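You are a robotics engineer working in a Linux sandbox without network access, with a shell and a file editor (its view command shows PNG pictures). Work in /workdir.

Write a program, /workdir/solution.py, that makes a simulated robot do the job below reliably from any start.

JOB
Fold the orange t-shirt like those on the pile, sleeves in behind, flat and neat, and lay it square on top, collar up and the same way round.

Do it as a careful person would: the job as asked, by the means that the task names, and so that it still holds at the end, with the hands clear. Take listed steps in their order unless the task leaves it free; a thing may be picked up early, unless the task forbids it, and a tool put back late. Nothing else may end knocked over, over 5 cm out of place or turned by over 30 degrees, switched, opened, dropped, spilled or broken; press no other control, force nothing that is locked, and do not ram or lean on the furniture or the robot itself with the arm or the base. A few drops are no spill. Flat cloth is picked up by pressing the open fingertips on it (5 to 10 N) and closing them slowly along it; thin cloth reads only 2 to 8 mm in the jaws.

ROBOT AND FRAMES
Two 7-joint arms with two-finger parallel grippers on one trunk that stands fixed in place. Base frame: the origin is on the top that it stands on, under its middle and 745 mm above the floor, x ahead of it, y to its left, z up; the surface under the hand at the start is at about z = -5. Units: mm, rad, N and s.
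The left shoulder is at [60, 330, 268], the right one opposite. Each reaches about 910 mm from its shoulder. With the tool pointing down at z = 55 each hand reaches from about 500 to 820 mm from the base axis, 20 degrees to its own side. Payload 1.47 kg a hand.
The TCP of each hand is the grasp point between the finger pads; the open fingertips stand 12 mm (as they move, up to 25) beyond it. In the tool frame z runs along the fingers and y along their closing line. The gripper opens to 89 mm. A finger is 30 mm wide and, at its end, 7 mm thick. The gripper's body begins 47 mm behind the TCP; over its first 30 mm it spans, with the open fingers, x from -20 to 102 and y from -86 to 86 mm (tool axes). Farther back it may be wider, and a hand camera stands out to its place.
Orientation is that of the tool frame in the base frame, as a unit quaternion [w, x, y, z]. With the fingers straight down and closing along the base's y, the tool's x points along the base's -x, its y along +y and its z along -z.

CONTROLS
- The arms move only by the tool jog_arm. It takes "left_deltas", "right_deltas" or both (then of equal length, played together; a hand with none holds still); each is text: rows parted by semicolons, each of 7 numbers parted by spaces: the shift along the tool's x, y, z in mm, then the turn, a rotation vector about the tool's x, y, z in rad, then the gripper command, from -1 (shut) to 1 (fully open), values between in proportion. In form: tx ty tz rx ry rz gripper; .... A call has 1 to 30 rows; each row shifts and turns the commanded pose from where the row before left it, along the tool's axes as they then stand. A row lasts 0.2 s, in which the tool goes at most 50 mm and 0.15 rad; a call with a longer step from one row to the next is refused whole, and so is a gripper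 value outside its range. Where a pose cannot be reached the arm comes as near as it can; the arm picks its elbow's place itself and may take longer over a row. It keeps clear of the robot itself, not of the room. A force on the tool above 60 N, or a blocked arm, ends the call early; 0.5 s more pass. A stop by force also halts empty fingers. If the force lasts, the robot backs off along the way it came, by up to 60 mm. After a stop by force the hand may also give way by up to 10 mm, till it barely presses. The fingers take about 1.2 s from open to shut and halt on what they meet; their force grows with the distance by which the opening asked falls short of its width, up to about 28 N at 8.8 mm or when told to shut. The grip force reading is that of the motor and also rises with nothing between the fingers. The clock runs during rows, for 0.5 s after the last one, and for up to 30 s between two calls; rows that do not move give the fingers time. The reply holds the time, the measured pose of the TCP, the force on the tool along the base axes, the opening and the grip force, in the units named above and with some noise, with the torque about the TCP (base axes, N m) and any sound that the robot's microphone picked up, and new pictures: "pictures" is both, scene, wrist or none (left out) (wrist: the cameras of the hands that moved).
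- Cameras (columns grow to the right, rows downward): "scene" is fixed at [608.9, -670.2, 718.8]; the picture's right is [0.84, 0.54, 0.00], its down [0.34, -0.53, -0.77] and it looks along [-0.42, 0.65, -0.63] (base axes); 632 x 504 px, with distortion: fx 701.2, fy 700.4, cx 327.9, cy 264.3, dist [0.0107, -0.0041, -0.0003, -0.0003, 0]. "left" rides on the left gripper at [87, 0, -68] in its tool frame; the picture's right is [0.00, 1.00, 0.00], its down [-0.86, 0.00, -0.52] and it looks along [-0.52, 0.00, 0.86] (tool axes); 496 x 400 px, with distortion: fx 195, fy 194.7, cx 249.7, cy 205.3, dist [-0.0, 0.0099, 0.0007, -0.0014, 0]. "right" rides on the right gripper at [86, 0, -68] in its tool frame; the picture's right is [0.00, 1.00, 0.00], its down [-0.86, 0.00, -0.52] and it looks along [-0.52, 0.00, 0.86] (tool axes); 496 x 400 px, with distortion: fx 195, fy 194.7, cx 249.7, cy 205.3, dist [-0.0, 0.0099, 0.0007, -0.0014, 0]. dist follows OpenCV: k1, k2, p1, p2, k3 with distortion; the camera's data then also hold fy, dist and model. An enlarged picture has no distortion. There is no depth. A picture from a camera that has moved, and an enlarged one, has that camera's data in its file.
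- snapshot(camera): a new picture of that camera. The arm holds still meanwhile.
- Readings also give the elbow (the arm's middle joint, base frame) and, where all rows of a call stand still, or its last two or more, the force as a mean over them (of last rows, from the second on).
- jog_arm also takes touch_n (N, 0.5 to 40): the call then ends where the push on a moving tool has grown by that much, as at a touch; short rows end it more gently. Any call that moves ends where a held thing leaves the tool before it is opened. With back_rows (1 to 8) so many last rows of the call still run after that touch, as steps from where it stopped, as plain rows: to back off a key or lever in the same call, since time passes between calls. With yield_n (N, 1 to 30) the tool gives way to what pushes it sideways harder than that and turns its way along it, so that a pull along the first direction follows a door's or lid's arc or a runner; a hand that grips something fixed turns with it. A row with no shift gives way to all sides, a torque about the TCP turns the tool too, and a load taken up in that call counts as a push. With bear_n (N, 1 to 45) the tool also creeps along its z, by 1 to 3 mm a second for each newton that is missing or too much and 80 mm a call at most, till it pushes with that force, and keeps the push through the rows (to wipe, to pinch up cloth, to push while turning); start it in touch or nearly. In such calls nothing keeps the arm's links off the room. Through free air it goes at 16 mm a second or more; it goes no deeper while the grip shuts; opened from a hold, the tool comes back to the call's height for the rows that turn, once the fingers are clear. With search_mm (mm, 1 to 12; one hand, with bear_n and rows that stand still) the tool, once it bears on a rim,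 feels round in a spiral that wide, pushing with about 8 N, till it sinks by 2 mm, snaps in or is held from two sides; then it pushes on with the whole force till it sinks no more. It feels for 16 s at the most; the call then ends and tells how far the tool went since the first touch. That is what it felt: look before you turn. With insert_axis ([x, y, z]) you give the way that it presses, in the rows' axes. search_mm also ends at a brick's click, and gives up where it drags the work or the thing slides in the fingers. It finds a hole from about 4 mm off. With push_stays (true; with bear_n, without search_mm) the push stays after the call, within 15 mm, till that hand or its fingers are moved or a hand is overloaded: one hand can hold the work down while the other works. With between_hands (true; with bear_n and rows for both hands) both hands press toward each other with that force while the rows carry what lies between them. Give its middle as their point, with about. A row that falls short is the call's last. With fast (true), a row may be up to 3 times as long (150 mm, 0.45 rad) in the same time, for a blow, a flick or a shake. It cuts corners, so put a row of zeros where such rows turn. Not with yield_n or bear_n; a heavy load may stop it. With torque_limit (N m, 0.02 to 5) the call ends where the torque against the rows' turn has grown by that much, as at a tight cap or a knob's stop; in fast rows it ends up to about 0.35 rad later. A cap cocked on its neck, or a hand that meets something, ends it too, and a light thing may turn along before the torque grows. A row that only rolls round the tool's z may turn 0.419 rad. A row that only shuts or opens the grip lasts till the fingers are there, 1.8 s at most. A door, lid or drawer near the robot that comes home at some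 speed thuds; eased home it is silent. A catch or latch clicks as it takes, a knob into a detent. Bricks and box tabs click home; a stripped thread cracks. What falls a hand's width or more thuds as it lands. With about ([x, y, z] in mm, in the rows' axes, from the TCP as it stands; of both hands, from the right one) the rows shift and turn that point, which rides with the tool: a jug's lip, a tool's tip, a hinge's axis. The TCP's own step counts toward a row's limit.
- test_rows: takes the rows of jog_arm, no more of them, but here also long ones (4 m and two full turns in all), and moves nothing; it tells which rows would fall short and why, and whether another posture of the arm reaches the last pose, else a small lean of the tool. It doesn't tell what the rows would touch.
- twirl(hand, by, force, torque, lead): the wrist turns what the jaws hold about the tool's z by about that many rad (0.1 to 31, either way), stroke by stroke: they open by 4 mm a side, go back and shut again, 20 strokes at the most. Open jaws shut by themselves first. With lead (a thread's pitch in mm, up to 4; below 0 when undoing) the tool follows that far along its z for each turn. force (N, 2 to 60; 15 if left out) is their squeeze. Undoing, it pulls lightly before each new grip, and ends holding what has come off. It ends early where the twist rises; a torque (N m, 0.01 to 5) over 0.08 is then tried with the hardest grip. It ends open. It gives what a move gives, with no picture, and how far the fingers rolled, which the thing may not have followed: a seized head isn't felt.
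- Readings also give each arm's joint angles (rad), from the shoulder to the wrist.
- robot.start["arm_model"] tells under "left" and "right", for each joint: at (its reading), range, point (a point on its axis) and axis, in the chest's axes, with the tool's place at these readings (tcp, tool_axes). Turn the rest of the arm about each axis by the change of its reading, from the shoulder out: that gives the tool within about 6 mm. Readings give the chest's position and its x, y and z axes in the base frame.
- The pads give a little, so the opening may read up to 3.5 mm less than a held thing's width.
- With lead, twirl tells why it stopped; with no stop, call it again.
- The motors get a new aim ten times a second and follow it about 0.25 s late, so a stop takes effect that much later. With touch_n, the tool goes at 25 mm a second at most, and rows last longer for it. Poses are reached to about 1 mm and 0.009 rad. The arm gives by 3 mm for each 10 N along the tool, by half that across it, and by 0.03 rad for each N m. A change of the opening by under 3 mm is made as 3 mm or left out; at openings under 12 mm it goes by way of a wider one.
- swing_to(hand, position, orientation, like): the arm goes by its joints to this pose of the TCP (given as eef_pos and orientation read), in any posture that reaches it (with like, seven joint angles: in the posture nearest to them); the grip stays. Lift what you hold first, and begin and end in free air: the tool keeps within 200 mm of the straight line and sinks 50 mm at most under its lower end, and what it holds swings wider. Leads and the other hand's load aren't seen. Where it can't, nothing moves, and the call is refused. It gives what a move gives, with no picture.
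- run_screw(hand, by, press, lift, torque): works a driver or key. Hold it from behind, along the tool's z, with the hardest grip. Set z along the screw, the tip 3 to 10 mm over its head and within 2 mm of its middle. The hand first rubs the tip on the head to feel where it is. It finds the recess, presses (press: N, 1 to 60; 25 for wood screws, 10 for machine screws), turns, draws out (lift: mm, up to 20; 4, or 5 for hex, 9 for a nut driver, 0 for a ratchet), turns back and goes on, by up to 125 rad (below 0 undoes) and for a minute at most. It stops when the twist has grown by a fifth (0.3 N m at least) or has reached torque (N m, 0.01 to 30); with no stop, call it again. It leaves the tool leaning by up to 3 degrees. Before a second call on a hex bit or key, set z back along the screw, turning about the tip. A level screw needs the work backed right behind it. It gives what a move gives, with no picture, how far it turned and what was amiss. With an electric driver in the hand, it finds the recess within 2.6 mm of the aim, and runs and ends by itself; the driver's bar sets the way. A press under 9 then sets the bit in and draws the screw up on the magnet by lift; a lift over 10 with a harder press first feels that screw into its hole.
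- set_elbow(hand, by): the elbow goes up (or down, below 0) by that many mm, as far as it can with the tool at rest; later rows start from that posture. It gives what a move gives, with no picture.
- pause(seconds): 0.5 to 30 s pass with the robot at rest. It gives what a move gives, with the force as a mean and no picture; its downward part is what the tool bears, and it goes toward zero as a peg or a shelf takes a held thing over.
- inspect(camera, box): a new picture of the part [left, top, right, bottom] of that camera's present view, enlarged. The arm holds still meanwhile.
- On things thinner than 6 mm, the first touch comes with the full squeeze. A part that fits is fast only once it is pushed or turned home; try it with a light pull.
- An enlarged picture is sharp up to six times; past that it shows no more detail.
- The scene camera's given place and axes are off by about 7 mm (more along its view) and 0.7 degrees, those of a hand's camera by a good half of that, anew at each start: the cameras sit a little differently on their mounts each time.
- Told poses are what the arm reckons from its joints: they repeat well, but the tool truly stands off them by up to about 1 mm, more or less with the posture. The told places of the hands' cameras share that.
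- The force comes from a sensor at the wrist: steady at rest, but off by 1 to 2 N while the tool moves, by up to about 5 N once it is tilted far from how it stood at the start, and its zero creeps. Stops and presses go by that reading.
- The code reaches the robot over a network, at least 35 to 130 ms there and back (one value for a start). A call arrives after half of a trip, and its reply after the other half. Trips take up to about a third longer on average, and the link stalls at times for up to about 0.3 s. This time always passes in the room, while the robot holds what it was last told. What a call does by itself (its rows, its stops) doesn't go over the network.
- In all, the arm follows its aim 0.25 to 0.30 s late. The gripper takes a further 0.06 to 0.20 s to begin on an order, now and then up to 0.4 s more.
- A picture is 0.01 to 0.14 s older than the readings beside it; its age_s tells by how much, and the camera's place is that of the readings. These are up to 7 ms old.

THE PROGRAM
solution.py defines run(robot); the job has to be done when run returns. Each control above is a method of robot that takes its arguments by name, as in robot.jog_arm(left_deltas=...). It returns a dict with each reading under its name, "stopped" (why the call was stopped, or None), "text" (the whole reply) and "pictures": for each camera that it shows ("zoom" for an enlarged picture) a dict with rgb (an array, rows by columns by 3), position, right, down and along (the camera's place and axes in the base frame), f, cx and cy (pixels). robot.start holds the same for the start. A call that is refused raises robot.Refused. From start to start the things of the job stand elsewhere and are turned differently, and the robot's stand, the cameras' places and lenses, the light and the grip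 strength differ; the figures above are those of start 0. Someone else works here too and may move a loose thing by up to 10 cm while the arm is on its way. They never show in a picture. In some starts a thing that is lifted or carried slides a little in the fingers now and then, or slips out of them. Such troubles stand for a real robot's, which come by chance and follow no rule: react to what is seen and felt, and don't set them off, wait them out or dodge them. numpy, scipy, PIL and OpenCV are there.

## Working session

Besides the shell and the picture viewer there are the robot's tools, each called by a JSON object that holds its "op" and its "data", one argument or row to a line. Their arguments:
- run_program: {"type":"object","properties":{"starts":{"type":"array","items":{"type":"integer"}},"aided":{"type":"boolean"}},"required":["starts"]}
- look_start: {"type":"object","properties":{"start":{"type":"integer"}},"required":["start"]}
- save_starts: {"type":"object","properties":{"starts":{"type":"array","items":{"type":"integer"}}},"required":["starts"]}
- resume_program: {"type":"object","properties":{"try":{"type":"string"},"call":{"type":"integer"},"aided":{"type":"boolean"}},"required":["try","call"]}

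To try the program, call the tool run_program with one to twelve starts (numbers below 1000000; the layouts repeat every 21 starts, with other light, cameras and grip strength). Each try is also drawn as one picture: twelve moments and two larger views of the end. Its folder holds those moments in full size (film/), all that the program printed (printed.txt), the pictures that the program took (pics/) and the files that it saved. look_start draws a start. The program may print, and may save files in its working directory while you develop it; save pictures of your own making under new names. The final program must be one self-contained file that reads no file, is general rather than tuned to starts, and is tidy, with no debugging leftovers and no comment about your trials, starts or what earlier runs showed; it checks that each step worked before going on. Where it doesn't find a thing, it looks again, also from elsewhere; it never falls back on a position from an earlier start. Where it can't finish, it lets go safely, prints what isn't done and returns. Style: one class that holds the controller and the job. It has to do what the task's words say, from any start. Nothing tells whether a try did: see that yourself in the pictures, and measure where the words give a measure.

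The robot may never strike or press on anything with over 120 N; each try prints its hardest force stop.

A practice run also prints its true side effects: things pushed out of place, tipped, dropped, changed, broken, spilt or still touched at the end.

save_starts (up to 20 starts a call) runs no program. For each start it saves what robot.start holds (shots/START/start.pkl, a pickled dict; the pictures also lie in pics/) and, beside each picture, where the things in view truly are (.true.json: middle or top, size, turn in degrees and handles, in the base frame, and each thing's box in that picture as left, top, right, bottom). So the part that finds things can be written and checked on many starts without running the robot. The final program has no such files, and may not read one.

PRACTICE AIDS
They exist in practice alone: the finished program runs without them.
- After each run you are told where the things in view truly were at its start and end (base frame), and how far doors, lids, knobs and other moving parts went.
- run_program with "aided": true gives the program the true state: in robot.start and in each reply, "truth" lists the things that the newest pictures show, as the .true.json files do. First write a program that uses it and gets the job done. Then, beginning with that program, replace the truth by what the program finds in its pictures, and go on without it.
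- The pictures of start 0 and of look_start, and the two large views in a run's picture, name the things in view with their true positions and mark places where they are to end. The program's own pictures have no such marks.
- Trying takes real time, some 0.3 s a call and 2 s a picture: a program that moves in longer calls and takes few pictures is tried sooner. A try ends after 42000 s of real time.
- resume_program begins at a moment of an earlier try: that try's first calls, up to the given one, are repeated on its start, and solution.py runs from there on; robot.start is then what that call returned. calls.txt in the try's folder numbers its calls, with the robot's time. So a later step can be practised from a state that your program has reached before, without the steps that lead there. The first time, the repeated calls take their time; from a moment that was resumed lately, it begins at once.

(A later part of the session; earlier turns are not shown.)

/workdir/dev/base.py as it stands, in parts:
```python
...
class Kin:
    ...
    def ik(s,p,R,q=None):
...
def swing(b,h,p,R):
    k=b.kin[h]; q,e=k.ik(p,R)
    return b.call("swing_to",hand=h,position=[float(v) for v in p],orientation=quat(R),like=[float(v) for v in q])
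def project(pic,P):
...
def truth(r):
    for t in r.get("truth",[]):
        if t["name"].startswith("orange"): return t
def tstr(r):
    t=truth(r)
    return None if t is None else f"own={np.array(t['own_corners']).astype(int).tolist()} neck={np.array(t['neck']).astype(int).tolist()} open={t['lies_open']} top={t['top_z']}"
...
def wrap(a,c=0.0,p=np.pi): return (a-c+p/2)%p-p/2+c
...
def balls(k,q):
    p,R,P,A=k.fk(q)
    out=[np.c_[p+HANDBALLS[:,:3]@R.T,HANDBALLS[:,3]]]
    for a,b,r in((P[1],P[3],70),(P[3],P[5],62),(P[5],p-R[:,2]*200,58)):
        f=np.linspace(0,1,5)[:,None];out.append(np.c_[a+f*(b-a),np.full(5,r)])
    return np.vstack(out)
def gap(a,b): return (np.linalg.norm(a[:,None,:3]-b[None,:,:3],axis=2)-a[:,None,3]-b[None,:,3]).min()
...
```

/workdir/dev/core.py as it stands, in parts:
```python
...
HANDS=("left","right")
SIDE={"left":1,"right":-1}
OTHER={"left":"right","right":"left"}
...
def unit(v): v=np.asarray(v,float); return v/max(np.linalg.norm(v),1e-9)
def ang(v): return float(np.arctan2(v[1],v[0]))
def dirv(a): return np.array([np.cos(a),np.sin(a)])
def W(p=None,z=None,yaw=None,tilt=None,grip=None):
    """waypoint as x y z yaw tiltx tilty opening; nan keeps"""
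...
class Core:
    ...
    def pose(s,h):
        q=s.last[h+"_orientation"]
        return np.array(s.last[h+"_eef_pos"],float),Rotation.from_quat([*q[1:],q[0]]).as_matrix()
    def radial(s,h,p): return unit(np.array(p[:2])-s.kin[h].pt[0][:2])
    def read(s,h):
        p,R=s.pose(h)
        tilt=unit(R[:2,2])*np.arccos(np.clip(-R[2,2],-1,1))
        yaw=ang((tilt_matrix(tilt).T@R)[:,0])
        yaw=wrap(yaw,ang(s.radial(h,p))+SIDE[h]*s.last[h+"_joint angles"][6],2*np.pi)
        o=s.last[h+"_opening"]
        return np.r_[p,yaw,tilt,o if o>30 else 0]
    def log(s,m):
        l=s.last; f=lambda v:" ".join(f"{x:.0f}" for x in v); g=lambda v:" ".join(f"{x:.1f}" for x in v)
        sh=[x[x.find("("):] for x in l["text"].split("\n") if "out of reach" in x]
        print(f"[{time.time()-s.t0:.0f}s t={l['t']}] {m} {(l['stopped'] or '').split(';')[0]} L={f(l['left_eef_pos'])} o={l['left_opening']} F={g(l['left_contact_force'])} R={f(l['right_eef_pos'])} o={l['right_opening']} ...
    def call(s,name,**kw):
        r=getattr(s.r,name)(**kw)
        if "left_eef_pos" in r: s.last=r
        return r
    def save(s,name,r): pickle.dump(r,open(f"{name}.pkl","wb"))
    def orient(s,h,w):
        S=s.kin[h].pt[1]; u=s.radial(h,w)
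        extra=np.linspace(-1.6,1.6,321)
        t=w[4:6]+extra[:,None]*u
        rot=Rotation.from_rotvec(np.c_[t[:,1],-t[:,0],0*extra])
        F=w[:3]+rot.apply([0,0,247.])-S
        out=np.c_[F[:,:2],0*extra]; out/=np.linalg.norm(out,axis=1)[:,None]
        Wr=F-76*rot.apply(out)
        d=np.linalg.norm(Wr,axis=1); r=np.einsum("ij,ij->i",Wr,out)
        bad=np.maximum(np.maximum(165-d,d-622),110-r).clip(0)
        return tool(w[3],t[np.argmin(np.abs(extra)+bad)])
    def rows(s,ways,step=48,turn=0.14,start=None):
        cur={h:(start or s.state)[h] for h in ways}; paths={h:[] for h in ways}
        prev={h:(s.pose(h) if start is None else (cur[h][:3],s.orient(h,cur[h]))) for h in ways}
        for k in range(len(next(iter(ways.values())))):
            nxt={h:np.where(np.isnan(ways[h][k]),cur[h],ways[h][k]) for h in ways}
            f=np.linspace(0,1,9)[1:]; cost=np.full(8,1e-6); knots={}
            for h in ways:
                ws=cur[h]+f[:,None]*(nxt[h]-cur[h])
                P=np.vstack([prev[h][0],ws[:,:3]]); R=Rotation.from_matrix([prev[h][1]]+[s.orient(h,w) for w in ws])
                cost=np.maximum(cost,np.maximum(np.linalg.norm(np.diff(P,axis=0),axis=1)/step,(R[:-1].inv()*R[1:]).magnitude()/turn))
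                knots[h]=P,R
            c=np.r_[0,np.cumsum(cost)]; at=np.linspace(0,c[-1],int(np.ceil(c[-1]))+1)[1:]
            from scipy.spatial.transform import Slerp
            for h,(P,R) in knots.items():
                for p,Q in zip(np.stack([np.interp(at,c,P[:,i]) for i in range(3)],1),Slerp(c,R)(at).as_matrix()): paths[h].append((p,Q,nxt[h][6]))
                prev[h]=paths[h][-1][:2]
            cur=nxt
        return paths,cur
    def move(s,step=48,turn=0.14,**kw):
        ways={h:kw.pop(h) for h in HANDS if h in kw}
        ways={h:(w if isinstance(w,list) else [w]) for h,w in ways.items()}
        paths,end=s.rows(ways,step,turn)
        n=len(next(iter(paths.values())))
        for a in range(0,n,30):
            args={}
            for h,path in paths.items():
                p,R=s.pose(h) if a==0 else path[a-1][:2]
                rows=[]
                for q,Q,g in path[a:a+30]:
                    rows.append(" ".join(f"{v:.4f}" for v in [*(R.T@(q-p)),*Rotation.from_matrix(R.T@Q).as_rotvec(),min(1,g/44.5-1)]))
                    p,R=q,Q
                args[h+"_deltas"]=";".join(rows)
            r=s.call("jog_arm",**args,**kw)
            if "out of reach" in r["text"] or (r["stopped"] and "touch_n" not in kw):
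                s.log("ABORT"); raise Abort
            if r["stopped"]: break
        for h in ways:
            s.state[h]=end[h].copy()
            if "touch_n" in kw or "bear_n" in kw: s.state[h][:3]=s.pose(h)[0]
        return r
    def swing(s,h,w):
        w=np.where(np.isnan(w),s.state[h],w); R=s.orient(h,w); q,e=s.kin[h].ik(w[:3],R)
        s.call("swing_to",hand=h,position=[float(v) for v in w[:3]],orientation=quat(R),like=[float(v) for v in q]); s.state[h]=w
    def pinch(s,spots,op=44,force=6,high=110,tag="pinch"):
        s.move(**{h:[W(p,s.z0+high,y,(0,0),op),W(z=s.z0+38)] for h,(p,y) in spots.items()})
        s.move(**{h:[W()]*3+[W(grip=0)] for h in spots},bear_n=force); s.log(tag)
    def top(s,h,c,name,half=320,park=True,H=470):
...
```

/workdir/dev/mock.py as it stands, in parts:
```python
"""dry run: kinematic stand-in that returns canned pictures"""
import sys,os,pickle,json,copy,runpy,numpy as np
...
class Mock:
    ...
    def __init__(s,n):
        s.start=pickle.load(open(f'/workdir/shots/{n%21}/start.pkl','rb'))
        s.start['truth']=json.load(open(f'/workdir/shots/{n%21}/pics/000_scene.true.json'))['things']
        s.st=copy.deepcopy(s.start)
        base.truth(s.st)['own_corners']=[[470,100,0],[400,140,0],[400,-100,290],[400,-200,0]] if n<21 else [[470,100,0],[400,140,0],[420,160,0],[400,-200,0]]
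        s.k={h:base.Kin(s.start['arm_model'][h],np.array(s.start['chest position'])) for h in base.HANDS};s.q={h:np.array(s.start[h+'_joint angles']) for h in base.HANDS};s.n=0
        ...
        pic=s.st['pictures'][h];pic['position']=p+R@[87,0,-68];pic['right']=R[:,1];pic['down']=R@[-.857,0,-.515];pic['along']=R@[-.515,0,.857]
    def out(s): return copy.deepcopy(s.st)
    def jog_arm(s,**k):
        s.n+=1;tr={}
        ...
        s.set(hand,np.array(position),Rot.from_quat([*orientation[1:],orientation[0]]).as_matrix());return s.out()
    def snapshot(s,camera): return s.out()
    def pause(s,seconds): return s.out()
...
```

View /workdir/dev/m.png

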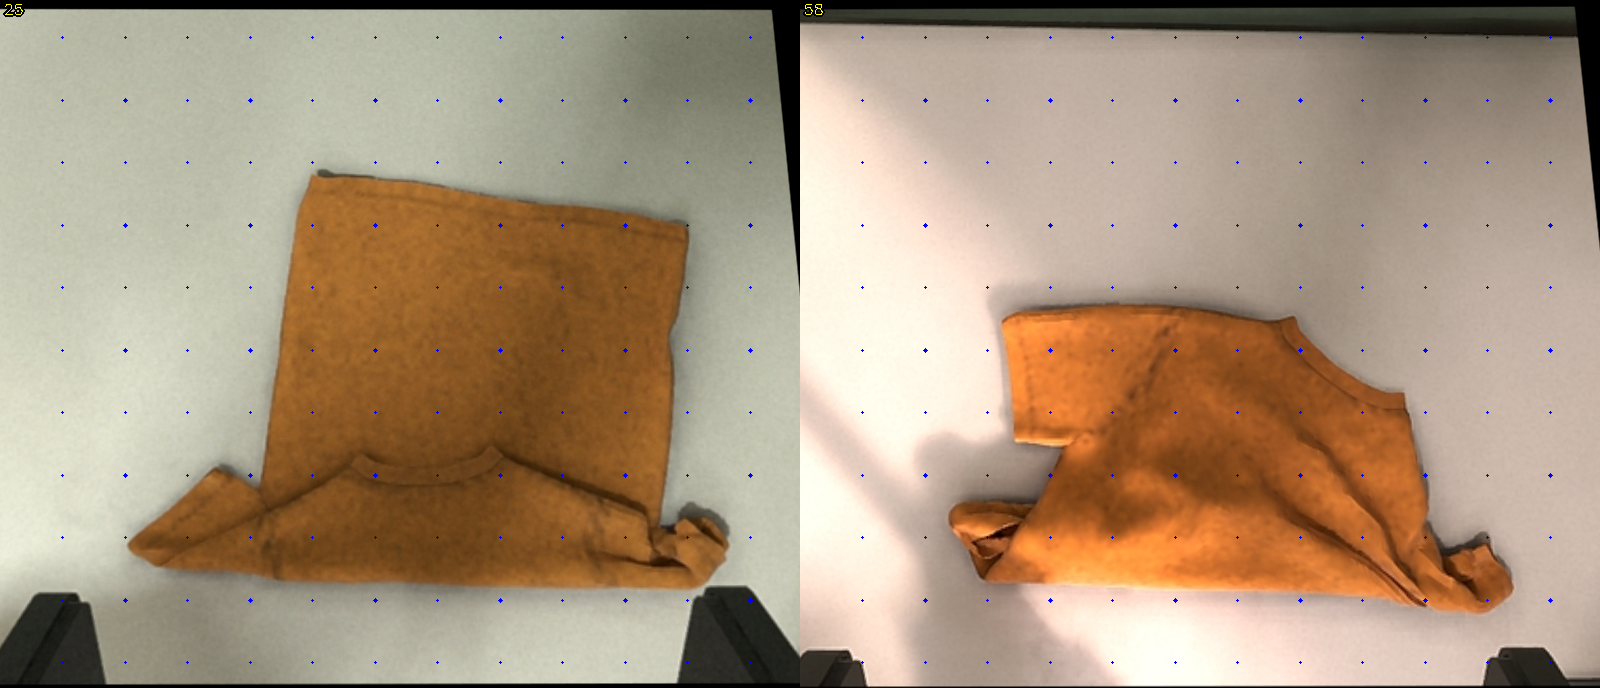

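```bash
cd /workdir; python3 - <<'E'
s=open('dev/core.py').read()
s=s.replace("return np.r_[p,yaw,tilt,o if o>30 else 0]","return np.r_[p+25*R[:,2],yaw,tilt,o if o>30 else 0]")
s=s.replace("rot.apply([0,0,247.])","rot.apply([0,0,272.])")
s=s.replace("prev={h:(s.pose(h) if start is None","prev={h:(s.tip(h) if start is None")
s=s.replace("    def radial(","    def tip(s,h):\n        p,R=s.pose(h); return p+25*R[:,2],R\n    def radial(")
s=s.replace("paths[h].append((p,Q,nxt[h][6]))\n                prev[h]=paths[h][-1][:2]","paths[h].append((p-25*Q[:,2],Q,nxt[h][6]))\n                prev[h]=(p,Q)")
s=s.replace("def rows(s,ways,step=48","def rows(s,ways,step=45").replace("def move(s,step=48","def move(s,step=45")
s=s.replace("s.state[h][:3]=s.pose(h)[0]","s.state[h][:3]=s.tip(h)[0]")
s=s.replace("q,e=s.kin[h].ik(w[:3],R)","p=w[:3]-25*R[:,2]; q,e=s.kin[h].ik(p,R)").replace("for v in w[:3]],","for v in p],")
s=s.replace("high=110,","high=80,").replace("W(z=s.z0+38)","W(z=s.z0+low)").replace('tag="pinch"):','tag="pinch",low=10,**kw):').replace("bear_n=force);","bear_n=force,**kw);")
s=s.replace("H=470","H=450")
s+='''    def clearance(s,ws):
        B=[]
        for h in HANDS:
            R=s.orient(h,ws[h]); q,e=s.kin[h].ik(ws[h][:3]-25*R[:,2],R)
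            if e>0.01: return -999
            B.append(balls(s.kin[h],q))
        return gap(*B)
    def az(s,h,p): return ang(s.radial(h,p))
'''
open('dev/core.py','w').write(s)
s=open('dev/mock.py').read()
s=s.replace("    def out(s): return copy.deepcopy(s.st)","    def out(s): return copy.deepcopy(s.st)\n    def fake(s,own,neck): t=base.truth(s.st);t['own_corners']=own;t['neck']=neck")
open('dev/mock.py','w').write(s)
E
cat > solution.py <<'E'
import sys,os
sys.path.insert(0,'/workdir/dev')
from core import *
def run(robot):
    try: go(Core(robot),robot)
    except Abort: pass
def arc(p,end,z0,z1,hgt,tilt,n=6):
    return [W(p+(end-p)*(1-np.cos(t))/2,z0+(z1-z0)*t/np.pi+hgt*np.sin(t),tilt=tilt*t/np.pi) for t in np.linspace(0,np.pi,n+1)[1:]]
def go(b,robot):
    fake=getattr(robot,"fake",lambda *a:0) if type(robot).__name__=="Mock" else (lambda *a:0)
    n=int(os.getcwd().split("start")[-1])
    k=[0,4,9,16,21,25,30,37,42,46,51,58].index(n)
    t=truth(robot.start); c=np.array(t["centre"]); b.z0=z0=t["own_corners"][3][2]-2
    g=np.array(t["corners"][2]); d=unit((c-g)[:2]); g[:2]+=d*16
    yaw=wrap(ang(d))
    b.swing("left",W([380,300,330],yaw=-0.6,tilt=(0,0)))
    b.swing("right",W(g,100,yaw))
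    b.pinch({"right":(g[:2],yaw)},op=36,low=16)
    u=b.radial("left",[400,-110]); fake([[0,0,0],[0,0,0],[400,-100,290],[0,0,0]],0)
    r=b.move(right=[W(z=200),W([420,-100,720],yaw=0.6)],left=[W(),W(np.array([400,-110])-u*130,330,ang(u),u*1.4,60)],pictures="wrist")
    p=np.array(truth(r)["own_corners"][2])+[0,0,6]
    r=b.move(left=[W(p-np.r_[u*70,-12]),W(p+np.r_[u*16,0]),W(grip=0)]); b.log("second")
    r=b.move(left=[W(z=310,tilt=(0,0)),W([600,195,400],yaw=-1.57)],right=[W(z=640),W([600,-195,400],yaw=1.57)]); b.log("spread")
    r=b.move(**{h:[W([620,SIDE[h]*202,360]),W([370,SIDE[h]*202,45]),W([250,SIDE[h]*202,z0+14]),W(grip=40),W([270,SIDE[h]*222,130])] for h in HANDS})
    fake([[490,-247,0],[535,50,0],[233,197,1],[251,-238,6]],[300,-37,0])
    r=b.top("left",[400,0],"a_sleeves")
    own=np.array(truth(r)["own_corners"])[:,:2]
    hem=dict(zip(("right","left"),sorted(own[:2],key=lambda p:p[1])))
    e=unit(hem["left"]-hem["right"]); nrm=np.array([e[1],-e[0]])
    spots={}
    for h in HANDS:
        o=e*SIDE[h]
        if k%3==0: p=hem[h]-nrm*10-o*16; a=ang(e)      # closes across the hem
        elif k%3==1: p=hem[h]-nrm*16-o*10; a=ang(nrm)    # closes across the side
        else: p=hem[h]-(nrm+o)*11; a=ang(nrm+o)+np.pi/2
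        spots[h]=(p,wrap(a,b.az(h,p)))
    b.pinch(spots,op=36,tag="hem",pictures="wrist")
    w=np.linalg.norm(spots["left"][0]-spots["right"][0])/2
    r=b.move(**{h:[W(z=60),W([450,SIDE[h]*(w-3),470],yaw=spots[h][1]-ang(nrm)),W([610,SIDE[h]*(w-3),440]),W([300,SIDE[h]*(w-2),60]),W([190,SIDE[h]*(w-2),z0+10]),W(grip=30),W([185,SIDE[h]*(w+5),110])] for h in HANDS})
    fake([[180,-152,0],[180,152,0],[480,245,1],[480,-245,6]],[580,0,0])
    r=b.top("left",[400,0],"b_flat")
    own=np.array(truth(r)["own_corners"])[:,:2]; neck=np.array(truth(r)["neck"])[:2]
    mid=own[:2].mean(0); ax=unit(neck-mid); lat=np.array([-ax[1],ax[0]])
    for sd in (1,-1):
        own=np.array(truth(r)["own_corners"])[:,:2] if sd==-1 and type(robot).__name__!="Mock" else own
        hc=own[1 if (own[1]-own[0])@lat*sd>0 else 0] if sd==1 else own[1-hi]
        if sd==1:
            hi=int((own[1]-own[0])@lat>0); si=2+int((own[3]-own[2])@lat>0)
        sl=own[si if sd==1 else 5-si]
        o=lat*sd
        pts=[hc-o*10+ax*18, sl-o*12-ax*8]
        hs=("left","right") if sd==1 else ("right","left")
        spots={h:(p,wrap(ang(ax),b.az(h,p))) for h,p in zip(hs,pts)}
        ends={h:p-2*o*((p-mid)@o-88) for h,p in zip(hs,pts)}
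        tl=[0.6,0.0,0.6][k//4]
        def fold(hh):
            b.pinch({h:spots[h] for h in hh},op=36,tag="side",pictures="wrist")
            b.move(**{h:arc(spots[h][0],ends[h]+o*6,z0+6,z0+16,0.36*np.linalg.norm(ends[h]-spots[h][0]),o*tl)+[W(grip=24),W(ends[h]-o*20,z0+90)] for h in hh},step=35)
        if k//4<2:
            b.move(**{h:W(spots[h][0],200,spots[h][1],(0,0),36) for h in HANDS}); fold(HANDS)
        else:
            h=hs[0]; b.move(**{h:W(pts[1],200,0,(0,0),36),OTHER[h]:W([330,-sd*400,300])})
            for i in (1,0):
                spots[h]=(pts[i],wrap(ang(ax),b.az(h,pts[i]))); ends[h]=pts[i]-2*o*((pts[i]-mid)@o-88); fold([h])
        b.move(**{h:W(z=220,tilt=(0,0)) for h in HANDS})
        b.move(**{h:W([350,SIDE[h]*200,300],yaw=0) for h in HANDS})
        r=b.top("left",[400,0],f"c_side{sd}")
    own=np.array(truth(r)["own_corners"])[:,:2]; neck=np.array(truth(r)["neck"])[:2]
    mid=own[:2].mean(0)
    pts={h:mid+lat*SIDE[h]*72+ax*10 for h in HANDS}
    b.move(**{h:W(pts[h],120,wrap(ang(lat*SIDE[h]),b.az(h,pts[h]),2*np.pi),-lat*SIDE[h]*0.25,40) for h in HANDS})
    b.move(**{h:W(z=z0+16) for h in HANDS})
    b.move(**{h:[W()]*3+[W(grip=0)] for h in HANDS},bear_n=7,pictures="wrist"); b.log("cross")
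    L=(neck-mid)@ax
    ways={}
    for h in HANDS:
        ws=arc(pts[h],pts[h]+ax*(L-28),z0+8,z0+26,140,-ax*0.5,8)
        for w_ in ws: w_[4:6]+=-lat*SIDE[h]*0.25
        ways[h]=ws+[W(grip=28),W(pts[h]+ax*L,z0+110)]
    b.move(**ways,step=40)
    b.move(**{h:W([350,SIDE[h]*200,300],yaw=0,tilt=(0,0)) for h in HANDS})
    r=b.top("left",[450,0],"d_cross",half=240)
    neck=np.array(truth(r)["neck"])[:2]
    pile=[t for t in pickle.load(open('/workdir/runs/piles.pkl','rb'))[n%21]]
    pc=np.array(pile[0]); pd=dirv(pile[1]); h="right"
    b.move(left=W([330,400,300]))
    if k%2==0: g=neck-ax*12; out=ax; pdir=pd
    else: g=mid+ax*(L/2+12); out=-ax; pdir=-pd
    y=wrap(ang(lat),b.az(h,g))
    b.pinch({h:(g,y)},op=56,low=26,force=8,tag="packet",pictures="wrist")
    dy=wrap(ang(pdir)-ang(-out),0,2*np.pi); y2=y+dy
    for s_ in (-1,1):
        if abs(y2+s_*2*np.pi-b.az(h,pc))<abs(y2-b.az(h,pc)): y2+=s_*2*np.pi
    zt=pc[2]+10
    b.move(right=[W(g-out*30,z0+100),W(g-out*110,z0+270),W([400,-250,zt+250]),W(pc[:2]-pdir*90,zt+245,y2)],left=[W(),W(),W([430,130,200],yaw=-1.5,tilt=(0,-1.1)),W()],pictures="both"); b.log("carried")
    b.move(right=[W(pc[:2]-pdir*85,zt+195),W(pc[:2]+pdir*10,zt+140),W(pc[:2]+pdir*70,zt+70,tilt=-pdir*0.3),W(pc[:2]+pdir*90,zt+16,tilt=-pdir*0.5),W(grip=36),W(pc[:2]+pdir*125,zt+70)],step=35); b.log("placed")
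    b.move(right=W([380,-400,300],yaw=-0.5,tilt=(0,0)))
    b.move(right=W(pc[:2]+b.radial(h,pc)*0,330,b.az(h,pc),b.radial(h,pc)*0.3,89))
    pic=b.call("snapshot",camera=h); u,v=project(pic["pictures"][h],pc)
    r=b.call("inspect",camera=h,box=[int(max(0,u-110)),int(max(0,v-100)),int(u+110),int(v+100)]); r["z0"]=zt; b.save("e_end",r); b.log("end "+str(tstr(pic)))
E
python3 - <<'E'
import json,pickle,numpy as np
P={}
for i in range(20):
    for c in ['scene','left','right']:
        for x in json.load(open(f'/workdir/shots/{i}/pics/000_{c}.true.json'))['things']:
            if 'blue' in x['name']: P[i]=(x['centre'],np.radians(x['yaw']+90))
pickle.dump(P,open('/workdir/runs/piles.pkl','wb'))
E
python3 dev/mock.py 0 4 9 16 21 25 42 46 58
```

```text
0 ok 101.8
4 ok 101.4
9 ok 101.6
16 ok 105.2
21 ok 100.0
25 ok 101.0
42 ok 112.0
46 ok 114.4
58 ok 115.4
```

```bash
cd /workdir; cat solution.py; ls runs | tail -20
```

```text
import sys,os
sys.path.insert(0,'/workdir/dev')
from core import *
def run(robot):
    try: go(Core(robot),robot)
    except Abort: pass
def arc(p,end,z0,z1,hgt,tilt,n=6):
    return [W(p+(end-p)*(1-np.cos(t))/2,z0+(z1-z0)*t/np.pi+hgt*np.sin(t),tilt=tilt*t/np.pi) for t in np.linspace(0,np.pi,n+1)[1:]]
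def go(b,robot):
    fake=getattr(robot,"fake",lambda *a:0) if type(robot).__name__=="Mock" else (lambda *a:0)
    n=int(os.getcwd().split("start")[-1])
    k=[0,4,9,16,21,25,30,37,42,46,51,58].index(n)
    t=truth(robot.start); c=np.array(t["centre"]); b.z0=z0=t["own_corners"][3][2]-2
    g=np.array(t["corners"][2]); d=unit((c-g)[:2]); g[:2]+=d*16
    yaw=wrap(ang(d))
    b.swing("left",W([380,300,330],yaw=-0.6,tilt=(0,0)))
    b.swing("right",W(g,100,yaw))
    b.pinch({"right":(g[:2],yaw)},op=36,low=16)
    u=b.radial("left",[400,-110]); fake([[0,0,0],[0,0,0],[400,-100,290],[0,0,0]],0)
    r=b.move(right=[W(z=200),W([420,-100,720],yaw=0.6)],left=[W(),W(np.array([400,-110])-u*130,330,ang(u),u*1.4,60)],pictures="wrist")
    p=np.array(truth(r)["own_corners"][2])+[0,0,6]
    r=b.move(left=[W(p-np.r_[u*70,-12]),W(p+np.r_[u*16,0]),W(grip=0)]); b.log("second")
    r=b.move(left=[W(z=310,tilt=(0,0)),W([600,195,400],yaw=-1.57)],right=[W(z=640),W([600,-195,400],yaw=1.57)]); b.log("spread")
    r=b.move(**{h:[W([620,SIDE[h]*202,360]),W([370,SIDE[h]*202,45]),W([250,SIDE[h]*202,z0+14]),W(grip=40),W([270,SIDE[h]*222,130])] for h in HANDS})
    fake([[490,-247,0],[535,50,0],[233,197,1],[251,-238,6]],[300,-37,0])
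    r=b.top("left",[400,0],"a_sleeves")
    own=np.array(truth(r)["own_corners"])[:,:2]
    hem=dict(zip(("right","left"),sorted(own[:2],key=lambda p:p[1])))
    e=unit(hem["left"]-hem["right"]); nrm=np.array([e[1],-e[0]])
    spots={}
    for h in HANDS:
        o=e*SIDE[h]
        if k%3==0: p=hem[h]-nrm*10-o*16; a=ang(e)      # closes across the hem
        elif k%3==1: p=hem[h]-nrm*16-o*10; a=ang(nrm)    # closes across the side
        else: p=hem[h]-(nrm+o)*11; a=ang(nrm+o)+np.pi/2
        spots[h]=(p,wrap(a,b.az(h,p)))
    b.pinch(spots,op=36,tag="hem",pictures="wrist")
    w=np.linalg.norm(spots["left"][0]-spots["right"][0])/2
    r=b.move(**{h:[W(z=60),W([450,SIDE[h]*(w-3),470],yaw=spots[h][1]-ang(nrm)),W([610,SIDE[h]*(w-3),440]),W([300,SIDE[h]*(w-2),60]),W([190,SIDE[h]*(w-2),z0+10]),W(grip=30),W([185,SIDE[h]*(w+5),110])] for h in HANDS})
    fake([[180,-152,0],[180,152,0],[480,245,1],[480,-245,6]],[580,0,0])
    r=b.top("left",[400,0],"b_flat")
    own=np.array(truth(r)["own_corners"])[:,:2]; neck=np.array(truth(r)["neck"])[:2]
    mid=own[:2].mean(0); ax=unit(neck-mid); lat=np.array([-ax[1],ax[0]])
    for sd in (1,-1):
        own=np.array(truth(r)["own_corners"])[:,:2] if sd==-1 and type(robot).__name__!="Mock" else own
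        hc=own[1 if (own[1]-own[0])@lat*sd>0 else 0] if sd==1 else own[1-hi]
        if sd==1:
            hi=int((own[1]-own[0])@lat>0); si=2+int((own[3]-own[2])@lat>0)
        sl=own[si if sd==1 else 5-si]
        o=lat*sd
        pts=[hc-o*10+ax*18, sl-o*12-ax*8]
        hs=("left","right") if sd==1 else ("right","left")
        spots={h:(p,wrap(ang(ax),b.az(h,p))) for h,p in zip(hs,pts)}
        ends={h:p-2*o*((p-mid)@o-88) for h,p in zip(hs,pts)}
        tl=[0.6,0.0,0.6][k//4]
        def fold(hh):
            b.pinch({h:spots[h] for h in hh},op=36,tag="side",pictures="wrist")
            b.move(**{h:arc(spots[h][0],ends[h]+o*6,z0+6,z0+16,0.36*np.linalg.norm(ends[h]-spots[h][0]),o*tl)+[W(grip=24),W(ends[h]-o*20,z0+90)] for h in hh},step=35)
        if k//4<2:
            b.move(**{h:W(spots[h][0],200,spots[h][1],(0,0),36) for h in HANDS}); fold(HANDS)
        else:
            h=hs[0]; b.move(**{h:W(pts[1],200,0,(0,0),36),OTHER[h]:W([330,-sd*400,300])})
            for i in (1,0):
                spots[h]=(pts[i],wrap(ang(ax),b.az(h,pts[i]))); ends[h]=pts[i]-2*o*((pts[i]-mid)@o-88); fold([h])
        b.move(**{h:W(z=220,tilt=(0,0)) for h in HANDS})
        b.move(**{h:W([350,SIDE[h]*200,300],yaw=0) for h in HANDS})
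        r=b.top("left",[400,0],f"c_side{sd}")
    own=np.array(truth(r)["own_corners"])[:,:2]; neck=np.array(truth(r)["neck"])[:2]
    mid=own[:2].mean(0)
    pts={h:mid+lat*SIDE[h]*72+ax*10 for h in HANDS}
    b.move(**{h:W(pts[h],120,wrap(ang(lat*SIDE[h]),b.az(h,pts[h]),2*np.pi),-lat*SIDE[h]*0.25,40) for h in HANDS})
    b.move(**{h:W(z=z0+16) for h in HANDS})
    b.move(**{h:[W()]*3+[W(grip=0)] for h in HANDS},bear_n=7,pictures="wrist"); b.log("cross")
    L=(neck-mid)@ax
    ways={}
    for h in HANDS:
        ws=arc(pts[h],pts[h]+ax*(L-28),z0+8,z0+26,140,-ax*0.5,8)
        for w_ in ws: w_[4:6]+=-lat*SIDE[h]*0.25
        ways[h]=ws+[W(grip=28),W(pts[h]+ax*L,z0+110)]
    b.move(**ways,step=40)
    b.move(**{h:W([350,SIDE[h]*200,300],yaw=0,tilt=(0,0)) for h in HANDS})
    r=b.top("left",[450,0],"d_cross",half=240)
    neck=np.array(truth(r)["neck"])[:2]
    pile=[t for t in pickle.load(open('/workdir/runs/piles.pkl','rb'))[n%21]]
    pc=np.array(pile[0]); pd=dirv(pile[1]); h="right"
    b.move(left=W([330,400,300]))
    if k%2==0: g=neck-ax*12; out=ax; pdir=pd
    else: g=mid+ax*(L/2+12); out=-ax; pdir=-pd
    y=wrap(ang(lat),b.az(h,g))
    b.pinch({h:(g,y)},op=56,low=26,force=8,tag="packet",pictures="wrist")
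    dy=wrap(ang(pdir)-ang(-out),0,2*np.pi); y2=y+dy
    for s_ in (-1,1):
        if abs(y2+s_*2*np.pi-b.az(h,pc))<abs(y2-b.az(h,pc)): y2+=s_*2*np.pi
    zt=pc[2]+10
    b.move(right=[W(g-out*30,z0+100),W(g-out*110,z0+270),W([400,-250,zt+250]),W(pc[:2]-pdir*90,zt+245,y2)],left=[W(),W(),W([430,130,200],yaw=-1.5,tilt=(0,-1.1)),W()],pictures="both"); b.log("carried")
    b.move(right=[W(pc[:2]-pdir*85,zt+195),W(pc[:2]+pdir*10,zt+140),W(pc[:2]+pdir*70,zt+70,tilt=-pdir*0.3),W(pc[:2]+pdir*90,zt+16,tilt=-pdir*0.5),W(grip=36),W(pc[:2]+pdir*125,zt+70)],step=35); b.log("placed")
    b.move(right=W([380,-400,300],yaw=-0.5,tilt=(0,0)))
    b.move(right=W(pc[:2]+b.radial(h,pc)*0,330,b.az(h,pc),b.radial(h,pc)*0.3,89))
    pic=b.call("snapshot",camera=h); u,v=project(pic["pictures"][h],pc)
    r=b.call("inspect",camera=h,box=[int(max(0,u-110)),int(max(0,v-100)),int(u+110),int(v+100)]); r["z0"]=zt; b.save("e_end",r); b.log("end "+str(tstr(pic)))
009_start37
009_start4
009_start42
009_start46
009_start51
009_start58
009_start9
010_start0
010_start16
010_start21
010_start25
010_start30
010_start37
010_start4
010_start42
010_start46
010_start51
010_start58
010_start9
piles.pkl
```

{"op": "run_program", "data": {
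  "starts": [0,4,9,16,21,25,30,37,42,46,51,58],
  "aided": true
}}

```text
start 0: the program ran to its end; ended at 104 s after 40 calls; force stops 0; side effects: wh tee is still touched; picture: runs/011_start0/film.png
truly, at the start (base frame, mm): orange t-shirt middle [255.0, -180.0, 21.0], its own corners (two of the hem, then the upper outer ends) [[271.0, -169.0, -3.0], [204.0, -164.0, -3.0], [162.0, -161.0, 1.0], [353.0, -169.0, -4.0]], the middle of its top edge [161.0, -114.0, -3.0], 24% lying open; folded blue t-shirt middle [241.0, -515.0, 27.0], turned -67.0 degrees; folded green t-shirt middle [249.0, -501.0, 5.0], turned -70.0 degrees
truly, at the end (base frame, mm): orange t-shirt middle [472.0, 3.0, 21.0], its own corners (two of the hem, then the upper outer ends) [[520.0, -34.0, 91.0], [540.0, 27.0, 100.0], [463.0, -10.0, 7.0], [442.0, 8.0, 16.0]], the middle of its top edge [570.0, 3.0, -3.0], 23% lying open

start 4: the program ran to its end; ended at 61 s after 21 calls; force stops 1, the hardest at 73 N; side effects: wh tee is still touched; picture: runs/011_start4/film.png
truly, at the start (base frame, mm): orange t-shirt middle [266.0, -110.0, 18.0], its own corners (two of the hem, then the upper outer ends) [[285.0, -113.0, -7.0], [241.0, -63.0, -7.0], [212.0, -32.0, -3.0], [345.0, -170.0, -7.0]], the middle of its top edge [244.0, 3.0, -6.0], 24% lying open; folded blue t-shirt middle [256.0, -481.0, 23.0], turned -92.0 degrees; folded green t-shirt middle [267.0, -477.0, 2.0], turned -95.0 degrees
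truly, at the end (base frame, mm): orange t-shirt middle [340.0, 6.0, -2.0], its own corners (two of the hem, then the upper outer ends) [[205.0, -147.0, 8.0], [216.0, 153.0, 1.0], [394.0, 169.0, -7.0], [425.0, -165.0, -7.0]], the middle of its top edge [533.0, 23.0, -4.0], 74% lying open

start 9: the program ran to its end; ended at 26 s after 7 calls; force stops 0; side effects: wh tee is still touched; picture: runs/011_start9/film.png
truly, at the start (base frame, mm): orange t-shirt middle [240.0, -14.0, 24.0], its own corners (two of the hem, then the upper outer ends) [[258.0, -7.0, 0.0], [195.0, 14.0, 0.0], [154.0, 26.0, 4.0], [339.0, -25.0, 0.0]], the middle of its top edge [164.0, 72.0, 0.0], 24% lying open; folded blue t-shirt middle [277.0, -471.0, 30.0], turned -102.0 degrees; folded green t-shirt middle [287.0, -474.0, 9.0], turned -105.0 degrees
truly, at the end (base frame, mm): orange t-shirt middle [448.0, -125.0, 414.0], its own corners (two of the hem, then the upper outer ends) [[442.0, -52.0, 353.0], [495.0, -161.0, 194.0], [376.0, -118.0, 330.0], [432.0, -94.0, 614.0]], the middle of its top edge [421.0, -82.0, 423.0], 11% lying open

start 16: the program ran to its end; ended at 26 s after 7 calls; force stops 0; side effects: wh tee is still touched; picture: runs/011_start16/film.png
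truly, at the start (base frame, mm): orange t-shirt middle [177.0, -138.0, 20.0], its own corners (two of the hem, then the upper outer ends) [[194.0, -145.0, -5.0], [162.0, -86.0, -4.0], [141.0, -50.0, 0.0], [241.0, -213.0, -5.0]], the middle of its top edge [180.0, -23.0, -4.0], 24% lying open; folded blue t-shirt middle [62.0, -570.0, 25.0], turned -103.0 degrees; folded green t-shirt middle [72.0, -572.0, 4.0], turned -106.0 degrees
truly, at the end (base frame, mm): orange t-shirt middle [449.0, -129.0, 424.0], its own corners (two of the hem, then the upper outer ends) [[412.0, -79.0, 355.0], [512.0, -105.0, 206.0], [382.0, -123.0, 321.0], [412.0, -101.0, 614.0]], the middle of its top edge [418.0, -144.0, 429.0], 12% lying open

start 21: the program ran to its end; ended at 26 s after 7 calls; force stops 0; side effects: wh tee is still touched; picture: runs/011_start21/film.png
truly, at the start (base frame, mm): orange t-shirt middle [255.0, -180.0, 21.0], its own corners (two of the hem, then the upper outer ends) [[271.0, -169.0, -3.0], [204.0, -164.0, -3.0], [162.0, -161.0, 1.0], [353.0, -169.0, -4.0]], the middle of its top edge [161.0, -114.0, -3.0], 24% lying open; folded blue t-shirt middle [241.0, -515.0, 27.0], turned -67.0 degrees; folded green t-shirt middle [249.0, -501.0, 5.0], turned -70.0 degrees
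truly, at the end (base frame, mm): orange t-shirt middle [450.0, -128.0, 421.0], its own corners (two of the hem, then the upper outer ends) [[434.0, -94.0, 352.0], [515.0, -126.0, 206.0], [379.0, -115.0, 318.0], [420.0, -93.0, 631.0]], the middle of its top edge [422.0, -131.0, 424.0], 12% lying open

start 25: the program ran to its end; ended at 60 s after 21 calls; force stops 1, the hardest at 74 N; side effects: wh tee is still touched; picture: runs/011_start25/film.png
truly, at the start (base frame, mm): orange t-shirt middle [266.0, -110.0, 18.0], its own corners (two of the hem, then the upper outer ends) [[285.0, -113.0, -7.0], [241.0, -63.0, -7.0], [212.0, -32.0, -3.0], [345.0, -170.0, -7.0]], the middle of its top edge [244.0, 3.0, -6.0], 24% lying open; folded blue t-shirt middle [256.0, -481.0, 23.0], turned -92.0 degrees; folded green t-shirt middle [267.0, -477.0, 2.0], turned -95.0 degrees
truly, at the end (base frame, mm): orange t-shirt middle [370.0, 15.0, -3.0], its own corners (two of the hem, then the upper outer ends) [[204.0, -131.0, 10.0], [217.0, 150.0, 5.0], [409.0, 170.0, -7.0], [471.0, -219.0, 3.0]], the middle of its top edge [565.0, 17.0, -6.0], 82% lying open

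start 30: the program ran to its end; ended at 120 s after 40 calls; force stops 0; side effects: wh tee is still touched; picture: runs/011_start30/film.png
truly, at the start (base frame, mm): orange t-shirt middle [240.0, -14.0, 24.0], its own corners (two of the hem, then the upper outer ends) [[258.0, -7.0, 0.0], [195.0, 14.0, 0.0], [154.0, 26.0, 4.0], [339.0, -25.0, 0.0]], the middle of its top edge [164.0, 72.0, 0.0], 24% lying open; folded blue t-shirt middle [277.0, -471.0, 30.0], turned -102.0 degrees; folded green t-shirt middle [287.0, -474.0, 9.0], turned -105.0 degrees
truly, at the end (base frame, mm): orange t-shirt middle [478.0, 10.0, 14.0], its own corners (two of the hem, then the upper outer ends) [[599.0, -27.0, 5.0], [614.0, 13.0, 11.0], [406.0, 89.0, 23.0], [447.0, 30.0, 10.0]], the middle of its top edge [571.0, 17.0, 0.0], 27% lying open

start 37: the program ran to its end; ended at 22 s after 7 calls; force stops 0; side effects: wh tee is still touched; picture: runs/011_start37/film.png
truly, at the start (base frame, mm): orange t-shirt middle [177.0, -138.0, 20.0], its own corners (two of the hem, then the upper outer ends) [[194.0, -145.0, -5.0], [162.0, -86.0, -4.0], [141.0, -50.0, 0.0], [241.0, -213.0, -5.0]], the middle of its top edge [180.0, -23.0, -4.0], 24% lying open
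truly, at the end (base frame, mm): orange t-shirt middle [441.0, -133.0, 425.0], its own corners (two of the hem, then the upper outer ends) [[489.0, -67.0, 358.0], [461.0, -186.0, 205.0], [374.0, -114.0, 352.0], [427.0, -112.0, 603.0]], the middle of its top edge [411.0, -65.0, 440.0], 11% lying open

start 42: the program ran to its end; ended at 134 s after 46 calls; force stops 0; side effects: wh tee is still touched; picture: runs/011_start42/film.png
truly, at the start (base frame, mm): orange t-shirt middle [255.0, -180.0, 21.0], its own corners (two of the hem, then the upper outer ends) [[271.0, -169.0, -3.0], [204.0, -164.0, -3.0], [162.0, -161.0, 1.0], [353.0, -169.0, -4.0]], the middle of its top edge [161.0, -114.0, -3.0], 24% lying open; folded blue t-shirt middle [241.0, -515.0, 27.0], turned -67.0 degrees; folded green t-shirt middle [249.0, -501.0, 5.0], turned -70.0 degrees
truly, at the end (base frame, mm): orange t-shirt middle [467.0, 11.0, 14.0], its own corners (two of the hem, then the upper outer ends) [[533.0, -6.0, 39.0], [505.0, 42.0, 27.0], [427.0, -1.0, 2.0], [438.0, 17.0, 8.0]], the middle of its top edge [548.0, 15.0, -3.0], 22% lying open

start 46: the program ran to its end; ended at 129 s after 46 calls; force stops 0; side effects: wh tee is still touched; picture: runs/011_start46/film.png
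truly, at the start (base frame, mm): orange t-shirt middle [266.0, -110.0, 18.0], its own corners (two of the hem, then the upper outer ends) [[285.0, -113.0, -7.0], [241.0, -63.0, -7.0], [212.0, -32.0, -3.0], [345.0, -170.0, -7.0]], the middle of its top edge [244.0, 3.0, -6.0], 24% lying open; folded blue t-shirt middle [256.0, -481.0, 23.0], turned -92.0 degrees; folded green t-shirt middle [267.0, -477.0, 2.0], turned -95.0 degrees
truly, at the end (base frame, mm): orange t-shirt middle [476.0, 21.0, 13.0], its own corners (two of the hem, then the upper outer ends) [[525.0, -60.0, 85.0], [551.0, 38.0, 46.0], [426.0, 63.0, 7.0], [480.0, 29.0, 11.0]], the middle of its top edge [579.0, 24.0, -6.0], 24% lying open

start 51: the program ran to its end; ended at 166 s after 60 calls; force stops 0; side effects: none; picture: runs/011_start51/film.png
truly, at the start (base frame, mm): orange t-shirt middle [240.0, -14.0, 24.0], its own corners (two of the hem, then the upper outer ends) [[258.0, -7.0, 0.0], [195.0, 14.0, 0.0], [154.0, 26.0, 4.0], [339.0, -25.0, 0.0]], the middle of its top edge [164.0, 72.0, 0.0], 24% lying open; folded blue t-shirt middle [277.0, -471.0, 30.0], turned -102.0 degrees; folded green t-shirt middle [287.0, -474.0, 9.0], turned -105.0 degrees
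truly, at the end (base frame, mm): orange t-shirt middle [275.0, -432.0, 55.0], its own corners (two of the hem, then the upper outer ends) [[290.0, -419.0, 89.0], [257.0, -539.0, 62.0], [300.0, -373.0, 47.0], [274.0, -378.0, 43.0]], the middle of its top edge [306.0, -342.0, 2.0], 24% lying open; folded blue t-shirt middle [277.0, -471.0, 30.0], turned -102.0 degrees; folded green t-shirt middle [287.0, -474.0, 9.0], turned -105.0 degrees

start 58: the program ran to its end; ended at 26 s after 7 calls; force stops 0; side effects: wh tee is still touched; picture: runs/011_start58/film.png
truly, at the start (base frame, mm): orange t-shirt middle [177.0, -138.0, 20.0], its own corners (two of the hem, then the upper outer ends) [[194.0, -145.0, -5.0], [162.0, -86.0, -4.0], [141.0, -50.0, 0.0], [241.0, -213.0, -5.0]], the middle of its top edge [180.0, -23.0, -4.0], 24% lying open; folded blue t-shirt middle [62.0, -570.0, 25.0], turned -103.0 degrees; folded green t-shirt middle [72.0, -572.0, 4.0], turned -106.0 degrees
truly, at the end (base frame, mm): orange t-shirt middle [446.0, -123.0, 422.0], its own corners (two of the hem, then the upper outer ends) [[423.0, -101.0, 352.0], [493.0, -60.0, 204.0], [385.0, -124.0, 323.0], [416.0, -94.0, 624.0]], the middle of its top edge [413.0, -158.0, 436.0], 13% lying open
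```

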